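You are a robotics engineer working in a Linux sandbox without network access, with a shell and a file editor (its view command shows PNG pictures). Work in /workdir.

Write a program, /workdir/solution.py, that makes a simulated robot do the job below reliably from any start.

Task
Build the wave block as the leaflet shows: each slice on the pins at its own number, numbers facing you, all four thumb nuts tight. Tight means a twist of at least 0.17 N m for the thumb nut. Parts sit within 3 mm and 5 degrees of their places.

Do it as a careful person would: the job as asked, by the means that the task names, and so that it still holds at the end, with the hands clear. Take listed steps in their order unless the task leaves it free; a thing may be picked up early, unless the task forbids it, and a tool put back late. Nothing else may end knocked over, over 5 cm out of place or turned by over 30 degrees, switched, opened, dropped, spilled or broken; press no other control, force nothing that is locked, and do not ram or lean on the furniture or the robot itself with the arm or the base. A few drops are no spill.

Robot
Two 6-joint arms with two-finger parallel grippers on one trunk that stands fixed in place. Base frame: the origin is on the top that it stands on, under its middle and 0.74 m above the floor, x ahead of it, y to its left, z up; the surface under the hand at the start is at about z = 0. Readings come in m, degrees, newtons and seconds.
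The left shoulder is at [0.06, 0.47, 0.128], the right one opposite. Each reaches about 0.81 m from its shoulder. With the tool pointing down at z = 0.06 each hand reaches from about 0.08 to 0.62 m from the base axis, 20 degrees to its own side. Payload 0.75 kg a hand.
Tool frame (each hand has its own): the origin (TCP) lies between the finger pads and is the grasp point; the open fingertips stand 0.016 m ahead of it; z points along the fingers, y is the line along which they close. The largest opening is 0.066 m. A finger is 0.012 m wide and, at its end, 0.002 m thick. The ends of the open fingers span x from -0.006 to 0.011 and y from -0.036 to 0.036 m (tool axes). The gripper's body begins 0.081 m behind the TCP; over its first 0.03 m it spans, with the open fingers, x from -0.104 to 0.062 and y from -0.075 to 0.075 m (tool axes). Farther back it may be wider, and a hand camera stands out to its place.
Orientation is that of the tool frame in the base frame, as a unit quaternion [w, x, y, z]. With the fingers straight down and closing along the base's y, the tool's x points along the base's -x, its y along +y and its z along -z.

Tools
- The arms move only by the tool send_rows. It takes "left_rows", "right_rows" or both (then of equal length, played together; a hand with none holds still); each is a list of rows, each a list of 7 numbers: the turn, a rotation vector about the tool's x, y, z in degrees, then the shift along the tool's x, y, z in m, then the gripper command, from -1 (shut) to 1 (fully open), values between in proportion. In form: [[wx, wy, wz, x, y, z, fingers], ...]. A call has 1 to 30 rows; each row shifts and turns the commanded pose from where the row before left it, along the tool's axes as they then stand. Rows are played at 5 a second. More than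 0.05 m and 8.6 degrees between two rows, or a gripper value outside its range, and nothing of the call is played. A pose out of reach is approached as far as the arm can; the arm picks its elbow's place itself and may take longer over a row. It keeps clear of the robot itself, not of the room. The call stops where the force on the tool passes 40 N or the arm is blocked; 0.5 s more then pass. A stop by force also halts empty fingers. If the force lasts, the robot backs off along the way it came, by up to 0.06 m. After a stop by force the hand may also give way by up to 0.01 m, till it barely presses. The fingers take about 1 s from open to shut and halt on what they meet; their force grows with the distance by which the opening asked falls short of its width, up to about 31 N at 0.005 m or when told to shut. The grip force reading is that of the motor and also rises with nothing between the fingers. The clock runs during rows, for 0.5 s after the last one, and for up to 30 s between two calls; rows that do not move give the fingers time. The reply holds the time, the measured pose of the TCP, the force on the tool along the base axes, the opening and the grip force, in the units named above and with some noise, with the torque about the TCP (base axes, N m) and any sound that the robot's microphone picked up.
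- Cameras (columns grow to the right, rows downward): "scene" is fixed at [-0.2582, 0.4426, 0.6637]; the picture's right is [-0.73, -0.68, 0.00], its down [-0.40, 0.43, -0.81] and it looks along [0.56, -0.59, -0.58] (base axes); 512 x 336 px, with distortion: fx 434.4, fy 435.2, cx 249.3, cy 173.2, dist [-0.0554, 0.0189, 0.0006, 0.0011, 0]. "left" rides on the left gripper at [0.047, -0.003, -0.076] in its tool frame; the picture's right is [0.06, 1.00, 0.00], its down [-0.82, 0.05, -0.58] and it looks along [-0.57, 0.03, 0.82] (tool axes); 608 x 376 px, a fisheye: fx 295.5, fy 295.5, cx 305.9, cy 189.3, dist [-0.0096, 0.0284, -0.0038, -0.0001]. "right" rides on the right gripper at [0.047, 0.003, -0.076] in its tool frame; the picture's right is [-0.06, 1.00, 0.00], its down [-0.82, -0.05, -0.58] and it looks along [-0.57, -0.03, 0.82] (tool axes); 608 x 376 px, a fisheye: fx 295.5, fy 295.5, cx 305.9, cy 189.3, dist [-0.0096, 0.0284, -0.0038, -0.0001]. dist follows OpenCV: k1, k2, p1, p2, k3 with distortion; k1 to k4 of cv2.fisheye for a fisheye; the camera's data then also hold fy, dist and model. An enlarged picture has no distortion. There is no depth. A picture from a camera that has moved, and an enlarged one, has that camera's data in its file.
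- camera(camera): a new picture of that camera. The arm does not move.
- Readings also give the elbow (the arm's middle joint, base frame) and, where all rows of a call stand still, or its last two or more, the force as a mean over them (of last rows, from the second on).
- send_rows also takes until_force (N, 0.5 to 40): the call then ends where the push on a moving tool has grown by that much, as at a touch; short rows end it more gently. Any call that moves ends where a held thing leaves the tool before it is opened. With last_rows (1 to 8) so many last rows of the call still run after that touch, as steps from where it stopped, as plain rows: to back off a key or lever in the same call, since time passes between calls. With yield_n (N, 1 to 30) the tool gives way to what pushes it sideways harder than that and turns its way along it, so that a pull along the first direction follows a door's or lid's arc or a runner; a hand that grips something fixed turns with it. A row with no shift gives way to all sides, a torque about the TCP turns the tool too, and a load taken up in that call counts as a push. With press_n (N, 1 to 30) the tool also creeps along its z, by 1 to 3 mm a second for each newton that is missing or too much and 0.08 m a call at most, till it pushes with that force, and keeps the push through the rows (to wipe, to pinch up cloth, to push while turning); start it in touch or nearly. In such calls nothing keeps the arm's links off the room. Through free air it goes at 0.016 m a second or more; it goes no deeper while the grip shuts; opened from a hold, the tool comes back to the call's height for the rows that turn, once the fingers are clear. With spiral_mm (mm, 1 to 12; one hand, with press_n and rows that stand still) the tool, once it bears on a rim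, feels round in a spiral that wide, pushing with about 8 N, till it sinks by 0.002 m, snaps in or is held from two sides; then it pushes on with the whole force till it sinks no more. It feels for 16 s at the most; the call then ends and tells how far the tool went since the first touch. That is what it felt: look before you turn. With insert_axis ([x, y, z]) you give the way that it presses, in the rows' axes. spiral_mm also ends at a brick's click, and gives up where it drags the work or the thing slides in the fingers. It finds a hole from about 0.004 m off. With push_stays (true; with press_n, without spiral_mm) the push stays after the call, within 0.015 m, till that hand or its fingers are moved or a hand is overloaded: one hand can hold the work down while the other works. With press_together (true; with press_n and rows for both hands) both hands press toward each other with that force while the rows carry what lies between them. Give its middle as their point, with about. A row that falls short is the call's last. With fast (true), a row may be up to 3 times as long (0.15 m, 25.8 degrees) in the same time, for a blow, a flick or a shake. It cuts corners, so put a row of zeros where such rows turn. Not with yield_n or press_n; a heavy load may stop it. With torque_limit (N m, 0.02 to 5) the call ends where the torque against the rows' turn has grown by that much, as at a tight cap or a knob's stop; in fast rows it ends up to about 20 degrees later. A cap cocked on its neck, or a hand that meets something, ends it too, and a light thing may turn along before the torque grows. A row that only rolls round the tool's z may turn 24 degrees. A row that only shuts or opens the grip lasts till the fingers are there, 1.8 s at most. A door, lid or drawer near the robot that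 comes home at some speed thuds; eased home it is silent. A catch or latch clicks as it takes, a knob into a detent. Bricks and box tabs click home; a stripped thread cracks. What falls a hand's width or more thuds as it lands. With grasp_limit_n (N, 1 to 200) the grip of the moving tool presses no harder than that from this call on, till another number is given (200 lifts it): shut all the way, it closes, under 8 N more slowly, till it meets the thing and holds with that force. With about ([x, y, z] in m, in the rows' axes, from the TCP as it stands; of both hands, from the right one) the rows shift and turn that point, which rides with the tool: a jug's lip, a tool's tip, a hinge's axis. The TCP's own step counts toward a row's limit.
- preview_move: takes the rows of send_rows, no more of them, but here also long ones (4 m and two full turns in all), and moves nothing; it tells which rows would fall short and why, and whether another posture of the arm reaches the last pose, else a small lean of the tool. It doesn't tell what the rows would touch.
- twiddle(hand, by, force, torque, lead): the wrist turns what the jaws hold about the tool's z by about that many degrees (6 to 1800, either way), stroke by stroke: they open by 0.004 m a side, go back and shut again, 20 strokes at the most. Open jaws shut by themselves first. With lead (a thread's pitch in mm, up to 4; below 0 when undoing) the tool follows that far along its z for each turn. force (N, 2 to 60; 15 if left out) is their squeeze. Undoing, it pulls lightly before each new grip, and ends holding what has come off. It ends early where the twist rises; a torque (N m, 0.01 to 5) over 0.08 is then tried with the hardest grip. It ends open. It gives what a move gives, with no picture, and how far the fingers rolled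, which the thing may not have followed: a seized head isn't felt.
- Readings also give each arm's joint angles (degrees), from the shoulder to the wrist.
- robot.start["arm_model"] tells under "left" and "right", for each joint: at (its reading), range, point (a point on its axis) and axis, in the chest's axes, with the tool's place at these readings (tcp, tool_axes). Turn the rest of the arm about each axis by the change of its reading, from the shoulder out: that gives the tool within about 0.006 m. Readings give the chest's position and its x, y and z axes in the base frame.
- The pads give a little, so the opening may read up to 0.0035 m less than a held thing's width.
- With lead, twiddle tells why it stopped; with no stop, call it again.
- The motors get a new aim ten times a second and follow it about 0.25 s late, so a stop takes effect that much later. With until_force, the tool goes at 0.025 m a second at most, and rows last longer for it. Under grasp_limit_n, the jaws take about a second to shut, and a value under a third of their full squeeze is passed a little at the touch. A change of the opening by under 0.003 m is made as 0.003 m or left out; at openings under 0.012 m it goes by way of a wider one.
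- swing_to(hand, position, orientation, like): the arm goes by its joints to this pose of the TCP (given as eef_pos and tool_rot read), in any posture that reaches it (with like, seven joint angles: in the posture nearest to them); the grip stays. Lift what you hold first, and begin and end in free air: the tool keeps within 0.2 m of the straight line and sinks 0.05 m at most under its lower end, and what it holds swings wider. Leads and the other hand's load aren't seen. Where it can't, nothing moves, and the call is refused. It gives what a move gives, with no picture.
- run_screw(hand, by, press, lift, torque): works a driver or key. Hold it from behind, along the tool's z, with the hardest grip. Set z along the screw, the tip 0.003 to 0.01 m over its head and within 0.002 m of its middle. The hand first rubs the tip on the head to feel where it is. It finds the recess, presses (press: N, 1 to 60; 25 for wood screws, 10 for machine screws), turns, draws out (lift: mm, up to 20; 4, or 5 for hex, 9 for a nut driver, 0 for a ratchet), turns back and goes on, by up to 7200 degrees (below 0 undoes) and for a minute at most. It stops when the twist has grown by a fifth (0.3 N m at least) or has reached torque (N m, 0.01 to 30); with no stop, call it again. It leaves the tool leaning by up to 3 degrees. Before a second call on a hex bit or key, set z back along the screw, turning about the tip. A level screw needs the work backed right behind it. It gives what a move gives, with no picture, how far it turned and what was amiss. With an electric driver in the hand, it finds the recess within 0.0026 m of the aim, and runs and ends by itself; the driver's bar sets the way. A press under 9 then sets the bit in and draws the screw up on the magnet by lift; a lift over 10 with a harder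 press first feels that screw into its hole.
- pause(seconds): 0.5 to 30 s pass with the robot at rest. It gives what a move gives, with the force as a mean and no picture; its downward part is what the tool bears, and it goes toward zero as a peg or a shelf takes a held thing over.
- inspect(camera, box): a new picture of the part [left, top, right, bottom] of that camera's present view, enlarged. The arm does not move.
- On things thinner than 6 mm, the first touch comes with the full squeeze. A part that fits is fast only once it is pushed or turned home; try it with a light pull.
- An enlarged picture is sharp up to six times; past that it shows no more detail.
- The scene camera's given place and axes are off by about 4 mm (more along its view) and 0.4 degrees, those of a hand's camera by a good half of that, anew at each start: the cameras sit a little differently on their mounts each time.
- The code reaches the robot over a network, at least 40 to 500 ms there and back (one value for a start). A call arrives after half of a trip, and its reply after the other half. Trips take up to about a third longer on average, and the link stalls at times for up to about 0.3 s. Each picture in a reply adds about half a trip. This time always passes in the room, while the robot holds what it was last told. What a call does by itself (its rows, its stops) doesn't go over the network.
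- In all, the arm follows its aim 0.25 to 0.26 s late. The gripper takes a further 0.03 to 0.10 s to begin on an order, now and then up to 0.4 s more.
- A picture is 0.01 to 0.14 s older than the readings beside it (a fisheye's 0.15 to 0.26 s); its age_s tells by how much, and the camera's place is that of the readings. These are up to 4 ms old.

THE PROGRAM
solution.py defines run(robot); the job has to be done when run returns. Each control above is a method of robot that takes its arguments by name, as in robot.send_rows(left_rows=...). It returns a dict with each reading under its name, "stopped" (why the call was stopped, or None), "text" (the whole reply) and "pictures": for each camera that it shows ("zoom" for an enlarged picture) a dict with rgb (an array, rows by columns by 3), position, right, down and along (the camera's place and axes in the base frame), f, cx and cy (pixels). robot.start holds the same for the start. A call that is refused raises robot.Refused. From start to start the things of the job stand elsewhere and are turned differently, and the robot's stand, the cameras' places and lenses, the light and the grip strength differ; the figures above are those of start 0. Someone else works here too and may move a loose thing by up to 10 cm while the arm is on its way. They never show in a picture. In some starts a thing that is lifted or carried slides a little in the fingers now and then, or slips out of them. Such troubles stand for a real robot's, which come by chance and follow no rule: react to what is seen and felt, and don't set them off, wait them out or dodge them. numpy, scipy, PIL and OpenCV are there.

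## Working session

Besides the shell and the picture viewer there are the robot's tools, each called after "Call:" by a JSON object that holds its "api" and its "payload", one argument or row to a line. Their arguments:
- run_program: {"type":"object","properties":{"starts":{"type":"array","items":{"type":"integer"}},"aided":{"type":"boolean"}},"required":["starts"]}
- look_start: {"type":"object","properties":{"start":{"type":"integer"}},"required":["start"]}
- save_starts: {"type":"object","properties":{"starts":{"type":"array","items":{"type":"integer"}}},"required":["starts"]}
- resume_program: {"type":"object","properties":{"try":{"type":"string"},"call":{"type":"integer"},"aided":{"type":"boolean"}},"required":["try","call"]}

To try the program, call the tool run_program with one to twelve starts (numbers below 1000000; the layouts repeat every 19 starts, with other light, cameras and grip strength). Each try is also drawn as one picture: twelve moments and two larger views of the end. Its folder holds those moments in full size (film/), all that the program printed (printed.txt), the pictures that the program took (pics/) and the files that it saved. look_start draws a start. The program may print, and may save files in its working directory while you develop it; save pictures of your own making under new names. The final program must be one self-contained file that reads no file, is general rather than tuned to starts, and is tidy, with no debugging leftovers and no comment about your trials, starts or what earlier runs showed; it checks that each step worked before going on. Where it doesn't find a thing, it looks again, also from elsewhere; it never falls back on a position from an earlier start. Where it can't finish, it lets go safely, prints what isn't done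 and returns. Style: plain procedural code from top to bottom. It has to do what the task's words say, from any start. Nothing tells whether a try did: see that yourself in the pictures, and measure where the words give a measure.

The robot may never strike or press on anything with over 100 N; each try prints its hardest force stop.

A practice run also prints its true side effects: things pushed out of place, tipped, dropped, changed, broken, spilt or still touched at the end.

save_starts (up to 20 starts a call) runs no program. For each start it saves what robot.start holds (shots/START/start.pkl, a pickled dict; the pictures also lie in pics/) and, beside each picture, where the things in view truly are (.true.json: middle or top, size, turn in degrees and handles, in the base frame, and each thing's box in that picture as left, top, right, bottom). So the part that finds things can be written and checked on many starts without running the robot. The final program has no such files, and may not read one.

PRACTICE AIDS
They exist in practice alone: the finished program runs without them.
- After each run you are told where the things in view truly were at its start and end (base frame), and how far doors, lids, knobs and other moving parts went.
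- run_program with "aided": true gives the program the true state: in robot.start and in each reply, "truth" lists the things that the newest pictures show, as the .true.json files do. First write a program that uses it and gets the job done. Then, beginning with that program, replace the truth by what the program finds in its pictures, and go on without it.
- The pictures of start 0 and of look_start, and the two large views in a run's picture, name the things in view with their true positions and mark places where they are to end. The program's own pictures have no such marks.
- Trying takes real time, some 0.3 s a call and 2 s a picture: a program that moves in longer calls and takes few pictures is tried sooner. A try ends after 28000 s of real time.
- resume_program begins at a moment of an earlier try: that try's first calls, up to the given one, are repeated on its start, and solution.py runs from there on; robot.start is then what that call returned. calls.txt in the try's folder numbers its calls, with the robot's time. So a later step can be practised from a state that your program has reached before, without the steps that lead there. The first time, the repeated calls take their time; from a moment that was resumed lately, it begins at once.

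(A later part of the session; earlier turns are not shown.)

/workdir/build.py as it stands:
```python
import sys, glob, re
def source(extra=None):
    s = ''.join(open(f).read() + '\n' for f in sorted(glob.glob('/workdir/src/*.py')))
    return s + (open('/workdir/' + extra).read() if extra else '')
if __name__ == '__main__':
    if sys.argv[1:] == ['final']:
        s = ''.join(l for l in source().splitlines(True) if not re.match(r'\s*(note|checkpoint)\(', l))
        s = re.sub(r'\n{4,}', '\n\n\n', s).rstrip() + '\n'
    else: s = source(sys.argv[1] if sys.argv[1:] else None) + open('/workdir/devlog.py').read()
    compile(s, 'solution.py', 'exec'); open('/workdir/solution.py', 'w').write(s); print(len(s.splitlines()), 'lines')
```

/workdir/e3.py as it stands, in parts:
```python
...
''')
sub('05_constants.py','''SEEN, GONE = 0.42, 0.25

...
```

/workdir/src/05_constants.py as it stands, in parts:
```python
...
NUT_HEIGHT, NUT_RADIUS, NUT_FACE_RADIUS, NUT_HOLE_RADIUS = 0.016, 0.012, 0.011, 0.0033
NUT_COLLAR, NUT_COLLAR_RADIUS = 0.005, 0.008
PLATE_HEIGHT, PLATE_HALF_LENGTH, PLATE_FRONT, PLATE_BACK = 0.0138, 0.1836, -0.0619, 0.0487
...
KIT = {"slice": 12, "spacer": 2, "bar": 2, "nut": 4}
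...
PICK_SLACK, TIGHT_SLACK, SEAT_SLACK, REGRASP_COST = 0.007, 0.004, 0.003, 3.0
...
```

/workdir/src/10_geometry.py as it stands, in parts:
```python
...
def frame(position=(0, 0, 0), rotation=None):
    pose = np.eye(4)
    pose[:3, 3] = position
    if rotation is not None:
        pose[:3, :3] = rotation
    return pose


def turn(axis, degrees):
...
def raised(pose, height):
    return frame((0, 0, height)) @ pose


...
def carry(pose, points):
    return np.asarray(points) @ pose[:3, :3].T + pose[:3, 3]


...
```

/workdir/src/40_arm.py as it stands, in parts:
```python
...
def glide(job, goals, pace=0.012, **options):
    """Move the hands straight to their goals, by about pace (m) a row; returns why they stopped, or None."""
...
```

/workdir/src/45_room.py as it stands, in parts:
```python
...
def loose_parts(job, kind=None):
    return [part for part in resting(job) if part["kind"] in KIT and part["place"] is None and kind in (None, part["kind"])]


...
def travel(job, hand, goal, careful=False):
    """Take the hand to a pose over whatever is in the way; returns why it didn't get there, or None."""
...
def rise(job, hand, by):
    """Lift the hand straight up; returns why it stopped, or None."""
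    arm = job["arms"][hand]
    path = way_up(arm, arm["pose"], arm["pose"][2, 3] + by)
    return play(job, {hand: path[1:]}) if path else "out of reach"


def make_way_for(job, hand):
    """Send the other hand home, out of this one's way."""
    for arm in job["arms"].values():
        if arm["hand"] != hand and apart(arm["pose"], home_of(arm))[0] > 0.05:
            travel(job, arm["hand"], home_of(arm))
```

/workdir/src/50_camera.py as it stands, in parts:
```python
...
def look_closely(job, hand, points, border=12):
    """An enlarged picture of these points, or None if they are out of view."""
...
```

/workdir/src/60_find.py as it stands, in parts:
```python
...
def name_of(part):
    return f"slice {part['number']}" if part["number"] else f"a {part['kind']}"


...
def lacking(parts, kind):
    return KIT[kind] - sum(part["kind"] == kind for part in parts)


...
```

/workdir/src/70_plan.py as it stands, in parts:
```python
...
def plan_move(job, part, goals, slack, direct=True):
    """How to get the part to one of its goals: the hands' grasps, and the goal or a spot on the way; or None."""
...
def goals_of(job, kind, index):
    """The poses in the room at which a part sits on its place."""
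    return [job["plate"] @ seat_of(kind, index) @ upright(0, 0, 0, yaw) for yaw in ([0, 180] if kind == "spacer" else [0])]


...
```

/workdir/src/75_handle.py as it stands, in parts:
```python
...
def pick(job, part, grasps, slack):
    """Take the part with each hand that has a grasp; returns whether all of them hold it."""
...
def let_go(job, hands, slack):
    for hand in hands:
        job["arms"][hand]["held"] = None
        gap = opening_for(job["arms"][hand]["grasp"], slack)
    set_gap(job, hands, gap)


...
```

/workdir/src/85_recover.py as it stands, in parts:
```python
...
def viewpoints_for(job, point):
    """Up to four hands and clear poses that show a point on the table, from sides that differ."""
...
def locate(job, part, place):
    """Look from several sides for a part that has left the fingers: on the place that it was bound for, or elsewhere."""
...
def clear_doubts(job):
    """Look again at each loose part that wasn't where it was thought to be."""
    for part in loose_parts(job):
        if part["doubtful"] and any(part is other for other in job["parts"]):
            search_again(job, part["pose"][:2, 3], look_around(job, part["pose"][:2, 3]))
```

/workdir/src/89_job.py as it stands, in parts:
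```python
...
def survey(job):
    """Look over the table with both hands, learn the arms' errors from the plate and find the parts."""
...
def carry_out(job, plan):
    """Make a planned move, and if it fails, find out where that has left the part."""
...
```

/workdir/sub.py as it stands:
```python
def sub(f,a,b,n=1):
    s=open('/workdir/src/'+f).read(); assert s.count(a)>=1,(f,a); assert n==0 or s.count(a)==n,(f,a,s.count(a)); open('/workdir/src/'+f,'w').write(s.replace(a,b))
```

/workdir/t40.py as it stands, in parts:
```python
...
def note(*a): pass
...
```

View /workdir/v/m.png

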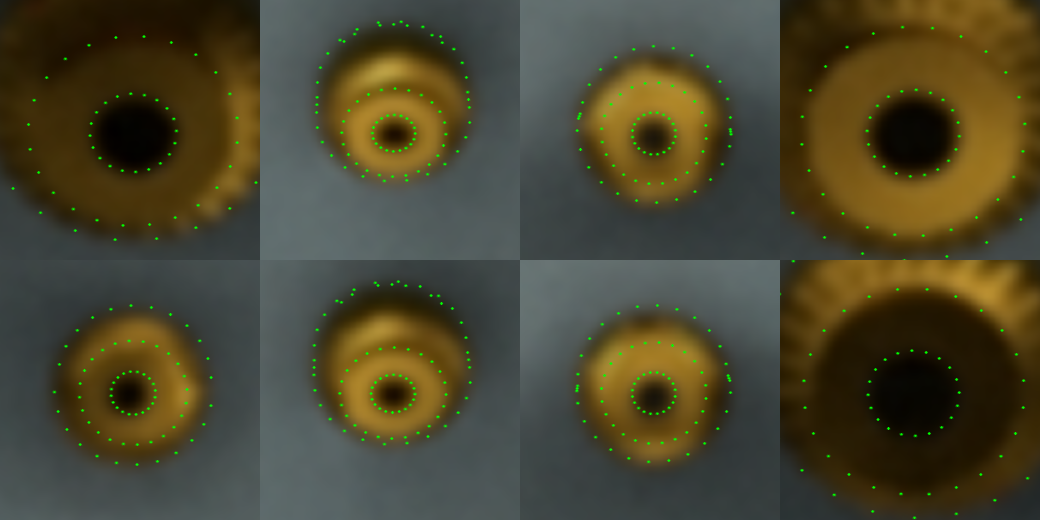

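```bash
cd /workdir; python3 - <<'E'
from sub import sub
sub('05_constants.py','NUT_COLLAR, NUT_COLLAR_RADIUS = 0.005, 0.008','NUT_COLLAR, NUT_COLLAR_RADIUS = 0.006, 0.0075')
E
cat > x10.py <<'E'
def drop_test(job, part, lean):
    goals = goals_of(job, part['kind'], (part['number'] or 1) - 1)
    plan = plan_move(job, part, goals, PICK_SLACK)
    if not plan or not pick(job, part, plan['grasps'], plan['slack']): note('TEST no pick'); return
    hand = list(plan['grasps'])[0]; arm = job['arms'][hand]
    rise(job, hand, 0.09)
    glide(job, {hand: arm['pose'] @ frame(rotation=turn('x', lean))})
    let_go(job, [hand], 0.02)
    job['robot'].pause(seconds=2); job['robot'].camera(camera='scene')
    note('TEST dropped', name_of(part), part['pose'][:3, 3])
    part['pose'] = raised(part['pose'], 0.03 - part['pose'][2, 3])
    locate(job, part, None)
    for _ in range(8):
        clear_doubts(job)
        fallen = [p for p in loose_parts(job) if p['lie']]
        if not fallen: break
        p = fallen[0]
        if p['kind'] == 'nut':
            for h, tool in viewpoints_for(job, p['pose'][:2, 3])[:2]:
                make_way_for(job, h); travel(job, h, tool); look_closely(job, h, carry(p['pose'], p['shape']['skin']))
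        plan = plan_move(job, p, [], PICK_SLACK) or plan_move(job, p, [], TIGHT_SLACK)
        if not plan: note('TEST no plan'); break
        carry_out(job, plan)
    note('TEST end', {k: lacking(job['parts'], k) for k in KIT}, [(name_of(p), p['lie']) for p in loose_parts(job) if p['lie']])
def build(job):
    survey(job)
    for kind, lean in (('slice', 10), ('nut', 25), ('spacer', 30), ('nut', -35)):
        parts = sorted(loose_parts(job, kind), key=lambda p: np.linalg.norm(p['pose'][:2, 3] - (0.3, -0.05)))
        parts = [p for p in parts if not p['lie']]
        if parts: drop_test(job, parts[lean < 0 and len(parts) > 1], lean)
    return []
E
python3 build.py x10.py
```

```text
2412 lines
```

Call:
{"api": "run_program", "payload": {
  "starts": [0,3,7,12]
}}

```text
start 0: the program ran to its end; ended at 364 s after 180 calls; force stops 0; side effects: none; picture: runs/020_start0/film.png
truly, at the start (base frame, m): contour slice middle [0.249, -0.432, 0.036], turned -83.0 degrees; contour slice middle [0.174, 0.072, 0.039], turned -68.0 degrees; contour slice middle [0.448, -0.496, 0.039], turned -101.0 degrees; contour slice middle [0.372, 0.139, 0.038], turned -89.0 degrees; contour slice middle [0.355, -0.42, 0.035], turned -177.0 degrees; contour slice middle [0.287, 0.071, 0.031], turned 53.0 degrees; contour slice middle [0.451, 0.197, 0.028], turned 111.0 degrees; contour slice middle [0.476, -0.426, 0.029], turned -53.0 degrees; contour slice middle [0.277, 0.174, 0.033], turned -96.0 degrees; contour slice middle [0.275, -0.478, 0.038], turned -93.0 degrees; contour slice middle [0.417, 0.103, 0.043], turned -89.0 degrees; contour slice middle [0.272, -0.385, 0.046], turned -93.0 degrees; spacer block middle [0.403, -0.056, 0.008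], turned -176.0 degrees; clamp bar middle [0.315, -0.178, 0.008], turned -84.0 degrees; spacer block middle [0.409, -0.319, 0.008], turned -6.0 degrees; clamp bar middle [0.366, -0.149, 0.008], turned -89.0 degrees
truly, at the end (base frame, m): contour slice middle [0.249, -0.432, 0.036], turned -83.0 degrees; contour slice middle [0.174, 0.072, 0.039], turned -68.0 degrees; contour slice middle [0.448, -0.496, 0.039], turned -101.0 degrees; contour slice middle [0.372, 0.139, 0.038], turned -89.0 degrees; contour slice middle [0.355, -0.42, 0.035], turned -177.0 degrees; contour slice middle [0.296, 0.057, 0.031], turned 45.0 degrees; contour slice middle [0.451, 0.197, 0.028], turned 111.0 degrees; contour slice middle [0.476, -0.426, 0.029], turned -53.0 degrees; contour slice middle [0.277, 0.174, 0.033], turned -96.0 degrees; contour slice middle [0.275, -0.478, 0.038], turned -93.0 degrees; contour slice middle [0.417, 0.103, 0.043], turned -89.0 degrees; contour slice middle [0.272, -0.385, 0.046], turned -93.0 degrees; spacer block middle [0.405, -0.051, 0.008], turned 180.0 degrees; clamp bar middle [0.315, -0.178, 0.008], turned -84.0 degrees; spacer block middle [0.409, -0.319, 0.008], turned -6.0 degrees; clamp bar middle [0.366, -0.149, 0.008], turned -89.0 degrees
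The wave block is built and its four nuts are tight.
calls 180 real 347 cpu 81

start 3: the program ran to its end; ended at 432 s after 182 calls; force stops 0; side effects: none; picture: runs/020_start3/film.png
truly, at the start (base frame, m): contour slice middle [0.234, -0.349, 0.036], turned -108.0 degrees; contour slice middle [0.26, 0.197, 0.039], turned -100.0 degrees; contour slice middle [0.43, -0.48, 0.039], turned -110.0 degrees; contour slice middle [0.42, 0.154, 0.038], turned -93.0 degrees; contour slice middle [0.333, -0.448, 0.035], turned -77.0 degrees; contour slice middle [0.334, 0.061, 0.031], turned -84.0 degrees; contour slice middle [0.538, 0.162, 0.028], turned -121.0 degrees; contour slice middle [0.427, -0.409, 0.029], turned -119.0 degrees; contour slice middle [0.214, 0.093, 0.033], turned -69.0 degrees; contour slice middle [0.234, -0.512, 0.038], turned -87.0 degrees; contour slice middle [0.466, 0.082, 0.043], turned -54.0 degrees; contour slice middle [0.226, -0.424, 0.046], turned -116.0 degrees; spacer block middle [0.473, -0.061, 0.008], turned -14.0 degrees; clamp bar middle [0.353, -0.132, 0.008], turned -93.0 degrees; spacer block middle [0.466, -0.211, 0.008], turned 165.0 degrees; clamp bar middle [0.407, -0.134, 0.008], turned -86.0 degrees
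truly, at the end (base frame, m): contour slice middle [0.234, -0.349, 0.036], turned -108.0 degrees; contour slice middle [0.26, 0.197, 0.039], turned -100.0 degrees; contour slice middle [0.43, -0.48, 0.039], turned -110.0 degrees; contour slice middle [0.42, 0.154, 0.038], turned -93.0 degrees; contour slice middle [0.332, -0.448, 0.035], turned -79.0 degrees; contour slice middle [0.363, 0.063, 0.031], turned -84.0 degrees; contour slice middle [0.538, 0.162, 0.028], turned -121.0 degrees; contour slice middle [0.427, -0.409, 0.029], turned -119.0 degrees; contour slice middle [0.214, 0.093, 0.033], turned -69.0 degrees; contour slice middle [0.234, -0.512, 0.038], turned -87.0 degrees; contour slice middle [0.466, 0.082, 0.043], turned -54.0 degrees; contour slice middle [0.226, -0.424, 0.046], turned -116.0 degrees; spacer block middle [0.453, -0.059, 0.008], turned -44.0 degrees; clamp bar middle [0.353, -0.132, 0.008], turned -93.0 degrees; spacer block middle [0.466, -0.211, 0.008], turned 165.0 degrees; clamp bar middle [0.407, -0.134, 0.008], turned -86.0 degrees
The wave block is built and its four nuts are tight.
calls 182 real 339 cpu 55

start 7: the program ran to its end; ended at 526 s after 177 calls; force stops 0; side effects: none; picture: runs/020_start7/film.png
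truly, at the start (base frame, m): contour slice middle [0.318, -0.493, 0.036], turned -102.0 degrees; contour slice middle [0.206, 0.164, 0.039], turned -91.0 degrees; contour slice middle [0.423, -0.536, 0.039], turned -76.0 degrees; contour slice middle [0.505, 0.093, 0.038], turned -92.0 degrees; contour slice middle [0.428, -0.379, 0.035], turned 95.0 degrees; contour slice middle [0.319, 0.04, 0.031], turned -120.0 degrees; contour slice middle [0.369, 0.129, 0.028], turned -123.0 degrees; contour slice middle [0.503, -0.474, 0.029], turned 82.0 degrees; contour slice middle [0.212, 0.019, 0.033], turned -93.0 degrees; contour slice middle [0.258, -0.552, 0.038], turned -98.0 degrees; contour slice middle [0.466, 0.027, 0.043], turned -76.0 degrees; contour slice middle [0.324, -0.44, 0.046], turned -97.0 degrees; spacer block middle [0.471, -0.078, 0.008], turned 12.0 degrees; clamp bar middle [0.358, -0.167, 0.008], turned -87.0 degrees; spacer block middle [0.467, -0.194, 0.008], turned 8.0 degrees; clamp bar middle [0.4, -0.159, 0.008], turned -89.0 degrees
truly, at the end (base frame, m): contour slice middle [0.318, -0.493, 0.036], turned -102.0 degrees; contour slice middle [0.206, 0.164, 0.039], turned -91.0 degrees; contour slice middle [0.423, -0.536, 0.039], turned -76.0 degrees; contour slice middle [0.505, 0.093, 0.038], turned -92.0 degrees; contour slice middle [0.428, -0.379, 0.035], turned 95.0 degrees; contour slice middle [0.24, 0.075, 0.019], turned 126.0 degrees; contour slice middle [0.369, 0.129, 0.028], turned -123.0 degrees; contour slice middle [0.503, -0.474, 0.029], turned 82.0 degrees; contour slice middle [0.212, 0.018, 0.033], turned -94.0 degrees; contour slice middle [0.258, -0.552, 0.038], turned -98.0 degrees; contour slice middle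 [0.466, 0.027, 0.043], turned -76.0 degrees; contour slice middle [0.324, -0.44, 0.046], turned -97.0 degrees; spacer block middle [0.493, -0.108, 0.008], turned 20.0 degrees; clamp bar middle [0.358, -0.167, 0.008], turned -87.0 degrees; spacer block middle [0.467, -0.194, 0.008], turned 8.0 degrees; clamp bar middle [0.4, -0.159, 0.008], turned -89.0 degrees
The wave block is built and its four nuts are tight.
calls 177 real 540 cpu 205

start 12: the program ran to its end; ended at 460 s after 185 calls; force stops 0; side effects: none; picture: runs/020_start12/film.png
truly, at the start (base frame, m): contour slice middle [0.335, -0.439, 0.036], turned -87.0 degrees; contour slice middle [0.318, 0.224, 0.039], turned -53.0 degrees; contour slice middle [0.452, -0.505, 0.039], turned -81.0 degrees; contour slice middle [0.499, 0.138, 0.038], turned -105.0 degrees; contour slice middle [0.438, -0.423, 0.035], turned -100.0 degrees; contour slice middle [0.251, 0.089, 0.031], turned -106.0 degrees; contour slice middle [0.421, 0.247, 0.028], turned -102.0 degrees; contour slice middle [0.519, -0.424, 0.029], turned 171.0 degrees; contour slice middle [0.214, 0.184, 0.033], turned -100.0 degrees; contour slice middle [0.335, -0.496, 0.038], turned -63.0 degrees; contour slice middle [0.47, 0.041, 0.043], turned -102.0 degrees; contour slice middle [0.333, -0.375, 0.046], turned -93.0 degrees; spacer block middle [0.474, -0.072, 0.008], turned -147.0 degrees; clamp bar middle [0.355, -0.184, 0.008], turned -93.0 degrees; spacer block middle [0.48, -0.259, 0.008], turned -21.0 degrees; clamp bar middle [0.402, -0.123, 0.008], turned -92.0 degrees
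truly, at the end (base frame, m): contour slice middle [0.335, -0.439, 0.036], turned -87.0 degrees; contour slice middle [0.318, 0.224, 0.039], turned -53.0 degrees; contour slice middle [0.452, -0.505, 0.039], turned -81.0 degrees; contour slice middle [0.499, 0.138, 0.038], turned -105.0 degrees; contour slice middle [0.438, -0.423, 0.035], turned -100.0 degrees; contour slice middle [0.213, 0.068, 0.031], turned -103.0 degrees; contour slice middle [0.421, 0.247, 0.028], turned -102.0 degrees; contour slice middle [0.519, -0.424, 0.029], turned 171.0 degrees; contour slice middle [0.214, 0.184, 0.033], turned -100.0 degrees; contour slice middle [0.335, -0.496, 0.038], turned -63.0 degrees; contour slice middle [0.47, 0.041, 0.043], turned -102.0 degrees; contour slice middle [0.333, -0.375, 0.046], turned -93.0 degrees; spacer block middle [0.473, -0.073, 0.008], turned -146.0 degrees; clamp bar middle [0.355, -0.184, 0.008], turned -93.0 degrees; spacer block middle [0.48, -0.259, 0.008], turned -21.0 degrees; clamp bar middle [0.402, -0.123, 0.008], turned -92.0 degrees
The wave block is built and its four nuts are tight.
calls 185 real 441 cpu 134
```

```bash
cd /workdir && ls && wc -l src/*.py && ls runs | tail -20
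```

```text
an1.py
an2.py
an3.py
base0.py
build.py
cal1.pkl
cal1.py
cal2.py
cal3.pkl
cal3.py
cal4.py
cal5.py
dev.py
dev0.py
devlog.py
digits.pkl
e1.py
e2.py
e3.py
ev.sh
geo1.py
geo2.pkl
geo2.py
geo3.py
geo4.py
geo5.py
geo6.py
geo7.py
mont.py
o1.txt
o2.txt
pics
probeB.pkl
runs
shots
solution.py
src
src_old1
src_old2
src_old3
st1.py
start0
sub.py
t1.py
t10.py
t11.py
t12.py
t13.py
t14.py
t15.py
t16.py
t17.py
t18.py
t19.py
t2.py
t20.py
t21.py
t22.py
t23.py
t24.py
t25.py
t26.py
t27.py
t28.py
t29.py
t3.py
t30.py
t31.py
t32.py
t33.py
t34.py
t35.py
t36.py
t37.py
t38.py
t39.py
t4.py
t40.py
t41.py
t42.py
t43.py
t44.py
t45.py
t5.py
t6.py
t7.py
t8.py
t9.py
v
x1.py
x10.py
x2.py
x3.py
x4.py
x5.py
x6.py
x7.py
x8.py
x9.py
     8 src/00_head.py
   104 src/05_constants.py
   135 src/10_geometry.py
   219 src/20_shapes.py
    92 src/30_fit.py
   195 src/40_arm.py
   189 src/45_room.py
   152 src/50_camera.py
   294 src/60_find.py
   312 src/70_plan.py
   285 src/75_handle.py
   126 src/80_nuts.py
    99 src/85_recover.py
   121 src/89_job.py
  2331 total
015_start0
016_start0
017_start0
018_start0
019_start102
019_start103
019_start105
019_start107
019_start108
019_start109
019_start110
019_start111
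019_start112
019_start96
019_start97
019_start98
020_start0
020_start12
020_start3
020_start7
```

```bash
cd /workdir && cat x10.py && for r in runs/020_*; do echo "=== $r"; cut -c1-200 $r/notes.txt | grep -n -E "TEST|search_again|plan|missing|fail|Fail|lie|tip" | head -50; done
```

```text
def drop_test(job, part, lean):
    goals = goals_of(job, part['kind'], (part['number'] or 1) - 1)
    plan = plan_move(job, part, goals, PICK_SLACK)
    if not plan or not pick(job, part, plan['grasps'], plan['slack']): note('TEST no pick'); return
    hand = list(plan['grasps'])[0]; arm = job['arms'][hand]
    rise(job, hand, 0.09)
    glide(job, {hand: arm['pose'] @ frame(rotation=turn('x', lean))})
    let_go(job, [hand], 0.02)
    job['robot'].pause(seconds=2); job['robot'].camera(camera='scene')
    note('TEST dropped', name_of(part), part['pose'][:3, 3])
    part['pose'] = raised(part['pose'], 0.03 - part['pose'][2, 3])
    locate(job, part, None)
    for _ in range(8):
        clear_doubts(job)
        fallen = [p for p in loose_parts(job) if p['lie']]
        if not fallen: break
        p = fallen[0]
        if p['kind'] == 'nut':
            for h, tool in viewpoints_for(job, p['pose'][:2, 3])[:2]:
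                make_way_for(job, h); travel(job, h, tool); look_closely(job, h, carry(p['pose'], p['shape']['skin']))
        plan = plan_move(job, p, [], PICK_SLACK) or plan_move(job, p, [], TIGHT_SLACK)
        if not plan: note('TEST no plan'); break
        carry_out(job, plan)
    note('TEST end', {k: lacking(job['parts'], k) for k in KIT}, [(name_of(p), p['lie']) for p in loose_parts(job) if p['lie']])
def build(job):
    survey(job)
    for kind, lean in (('slice', 10), ('nut', 25), ('spacer', 30), ('nut', -35)):
        parts = sorted(loose_parts(job, kind), key=lambda p: np.linalg.norm(p['pose'][:2, 3] - (0.3, -0.05)))
        parts = [p for p in parts if not p['lie']]
        if parts: drop_test(job, parts[lean < 0 and len(parts) > 1], lean)
    return []
=== runs/020_start0
4:[56] plan slice 6 [0.29 0.07] cost 5.81 table [0.12 0.12] [('left', -12, 44)]
16:[68] TEST dropped slice 6 [0.29 0.06 0.09]
22:[76] search_again [0.29 0.06] 4 [('slice 6', 0, [0.295, 0.054], 0.8)]
24:[76] missing {'slice': 0} [[0.21 0.36]
26:[76] TEST end {'slice': 0, 'spacer': 0, 'bar': 0, 'nut': 0} []
27:[76] plan a nut [0.21 0.14] cost 0.64 seat [0.19 0.  ] [('left', 0, 24)]
37:[89] TEST dropped a nut [0.2  0.15 0.09]
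41:[97] search_again [0.2  0.15] 4 [('a nut', 1, [0.231, 0.128], 0.83)]
43:[97] missing {'nut': 0} [[0.21 0.36]
45:[101] plan a nut [0.23 0.13] cost inf
46:[101] plan a nut [0.23 0.13] cost 12.10 table [0.11 0.18] [('left', 25, 24)]
60:[120] plan a nut [0.11 0.18] cost 3.00 tip [0.12 0.12] [('left', -45, 24)]
69:[132] TEST end {'slice': 0, 'spacer': 0, 'bar': 0, 'nut': 0} []
70:[132] plan a spacer [ 0.4  -0.06] cost 5.05 seat [0.22 0.  ] [('right', 0, 22)]
80:[148] TEST dropped a spacer [ 0.41 -0.06  0.09]
82:[158] search_again [ 0.41 -0.06] 4 [('a spacer', 0, [0.404, -0.053], 0.86)]
84:[158] missing {'spacer': 0} [[0.2  0.36]
86:[158] TEST end {'slice': 0, 'spacer': 0, 'bar': 0, 'nut': 0} []
87:[158] plan a nut [0.12 0.12] cost 0.45 seat [0.19 0.  ] [('left', 0, 24)]
96:[171] TEST dropped a nut [0.13 0.12 0.09]
103:[171] search_again [0.13 0.12] 0 []
105:[171] missing {'nut': 1} [[0.2  0.36]
111:[171] search_again [0.2  0.36] 0 []
117:[171] search_again [0.2  0.43] 0 []
125:[171] search_again [0.1  0.08] 0 []
131:[171] search_again [0.1  0.26] 0 []
142:[171] search_again [0.28 0.08] 0 []
149:[171] search_again [0.28 0.26] 0 []
156:[179] search_again [ 0.1 -0.1] 4 [('a nut', 0, [0.018, 0.118], 0.62)]
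158:[179] TEST end {'slice': 0, 'spacer': 0, 'bar': 0, 'nut': 0} []
=== runs/020_start12
4:[56] plan slice 6 [0.25 0.09] cost 0.26 seat [ 0.27 -0.14] [('right', -12, 44)]
14:[69] TEST dropped slice 6 [0.25 0.08 0.08]
17:[78] search_again [0.25 0.08] 4 [('slice 6', 0, [0.209, 0.067], 0.81)]
19:[78] missing {'slice': 1} [[ 0.25  0.37]
25:[86] search_again [0.25 0.37] 4 []
27:[94] search_again [0.25 0.43] 4 []
34:[104] search_again [ 0.33 -0.44] 4 [('slice 1', 0, [0.331, -0.438], 0.85)]
36:[104] TEST end {'slice': 0, 'spacer': 0, 'bar': 0, 'nut': 0} []
37:[104] plan a nut [0.17 0.11] cost 0.38 seat [0.24 0.  ] [('left', 0, 24)]
48:[119] TEST dropped a nut [0.17 0.1  0.09]
51:[127] search_again [0.17 0.1 ] 4 [('a nut', 2, [0.033, 0.084], 0.86)]
53:[127] missing {'nut': 0} [[ 0.25  0.36]
57:[132] plan a nut [0.03 0.08] cost inf
58:[132] plan a nut [0.03 0.08] cost inf
59:[132] TEST no plan
60:[132] TEST end {'slice': 0, 'spacer': 0, 'bar': 0, 'nut': 0} [('a nut', 2)]
61:[132] plan a spacer [ 0.47 -0.07] cost 4.72 seat [0.27 0.  ] [('right', 0, 22)]
69:[143] TEST dropped a spacer [ 0.47 -0.07  0.09]
72:[151] search_again [ 0.47 -0.07] 4 [('a spacer', 0, [0.469, -0.073], 0.9)]
74:[151] missing {'spacer': 0} [[ 0.25  0.36]
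78:[157] plan a nut [0.03 0.08] cost inf
79:[157] plan a nut [0.03 0.08] cost inf
80:[157] TEST no plan
81:[157] TEST end {'slice': 0, 'spacer': 0, 'bar': 0, 'nut': 0} [('a nut', 2)]
82:[157] plan a nut [ 0.1  -0.34] cost 6.26 table [0.16 0.  ] [('right', 12, 24)]
88:[169] TEST dropped a nut [ 0.09 -0.34  0.09]
89:[177] search_again [ 0.09 -0.34] 4 [('a nut', 0, [0.132, -0.349], 0.8)]
91:[177] missing {'nut': 0} [[ 0.67 -0.59]
95:[183] plan a nut [0.03 0.08] cost inf
96:[183] plan a nut [0.03 0.08] cost inf
97:[183] TEST no plan
98:[183] TEST end {'slice': 0, 'spacer': 0, 'bar': 0, 'nut': 0} [('a nut', 2)]
=== runs/020_start3
4:[56] plan slice 6 [0.33 0.06] cost 0.77 seat [ 0.27 -0.14] [('right', -12, 44)]
12:[69] TEST dropped slice 6 [0.33 0.06 0.09]
16:[78] search_again [0.33 0.06] 4 [('slice 6', 0, [0.358, 0.06], 0.75)]
18:[78] missing {'slice': 0} [[ 0.25  0.37]
24:[78] TEST end {'slice': 0, 'spacer': 0, 'bar': 0, 'nut': 0} []
25:[78] plan a nut [0.11 0.  ] cost 6.38 table [ 0.14 -0.02] [('right', 25, 24)]
32:[90] TEST dropped a nut [0.11 0.01 0.09]
34:[101] search_again [0.11 0.01] 4 [('a nut', 1, [0.063, -0.208], 0.68)]
36:[101] missing {'nut': 0} [[ 0.25  0.37]
42:[105] plan a nut [ 0.06 -0.21] cost 7.03 table [ 0.13 -0.02] [('right', 0, 24)]
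51:[124] plan a nut [ 0.13 -0.02] cost 3.55 tip [0.12 0.02] [('right', 37, 24)]
60:[137] TEST end {'slice': 0, 'spacer': 0, 'bar': 0, 'nut': 0} []
61:[137] plan a spacer [ 0.47 -0.06] cost 3.59 seat [0.27 0.  ] [('right', 0, 22)]
70:[150] TEST dropped a spacer [ 0.47 -0.07  0.09]
75:[159] search_again [ 0.47 -0.07] 4 [('a spacer', 0, [0.446, -0.062], 0.91)]
77:[159] missing {'spacer': 0} [[ 0.71  0.05]
83:[159] TEST end {'slice': 0, 'spacer': 0, 'bar': 0, 'nut': 0} []
84:[159] plan a nut [ 0.33 -0.37] cost 0.46 seat [0.24 0.  ] [('right', 0, 24)]
95:[172] TEST dropped a nut [ 0.33 -0.36  0.09]
100:[180] search_again [ 0.33 -0.36] 4 [('a nut', 0, [0.353, -0.419], 0.74)]
102:[180] missing {'nut': 0} [[ 0.67 -0.59]
108:[180] TEST end {'slice': 0, 'spacer': 0, 'bar': 0, 'nut': 0} []
=== runs/020_start7
4:[56] plan slice 6 [0.32 0.04] cost 0.30 seat [ 0.27 -0.19] [('right', -12, 44)]
15:[69] TEST dropped slice 6 [0.33 0.04 0.09]
20:[78] search_again [0.33 0.04] 4 [('a nut', 1, [0.359, 0.291], 0.67)]
22:[78] missing {'slice': 1} [[ 0.25  0.32]
28:[86] search_again [0.25 0.32] 4 [('a nut', 1, [0.218, 0.093], 0.64)]
30:[94] search_again [0.25 0.38] 4 []
32:[102] search_again [0.27 0.45] 4 []
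34:[110] search_again [0.67 0.4 ] 4 []
40:[118] search_again [0.28 0.08] 4 [('a slice', 1, [0.258, 0.048], 0.61)]
42:[122] plan a nut [0.22 0.09] cost inf
43:[122] plan a nut [0.22 0.09] cost inf
44:[122] TEST no plan
45:[122] TEST end {'slice': 0, 'spacer': 0, 'bar': 0, 'nut': 0} [('a nut', 1), ('a slice', 1)]
46:[122] plan a nut [ 0.03 -0.15] cost 0.52 seat [ 0.24 -0.04] [('right', 0, 24)]
48:[123] TEST no pick
49:[123] plan a spacer [ 0.47 -0.08] cost 3.46 seat [ 0.27 -0.04] [('right', 0, 22)]
60:[134] TEST dropped a spacer [ 0.47 -0.08  0.09]
65:[143] search_again [ 0.47 -0.08] 4 [('a spacer', 0, [0.49, -0.108], 0.81)]
67:[143] missing {'spacer': 0} [[ 0.26  0.31]
71:[148] plan a nut [0.22 0.09] cost inf
72:[148] plan a nut [0.22 0.09] cost inf
73:[148] TEST no plan
74:[148] TEST end {'slice': 0, 'spacer': 0, 'bar': 0, 'nut': 0} [('a nut', 1), ('a slice', 1)]
75:[148] plan a nut [ 0.18 -0.32] cost 0.69 seat [ 0.24 -0.04] [('right', 0, 24)]
84:[162] TEST dropped a nut [ 0.18 -0.31  0.09]
86:[170] search_again [ 0.18 -0.31] 4 [('a nut', 1, [0.13, -0.365], 0.8)]
88:[170] missing {'nut': 0} [[ 0.67 -0.61]
92:[175] plan a nut [0.22 0.09] cost inf
93:[175] plan a nut [0.22 0.09] cost inf
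94:[175] TEST no plan
95:[175] TEST end {'slice': 0, 'spacer': 0, 'bar': 0, 'nut': 0} [('a nut', 1), ('a slice', 1), ('a nut', 1)]
```

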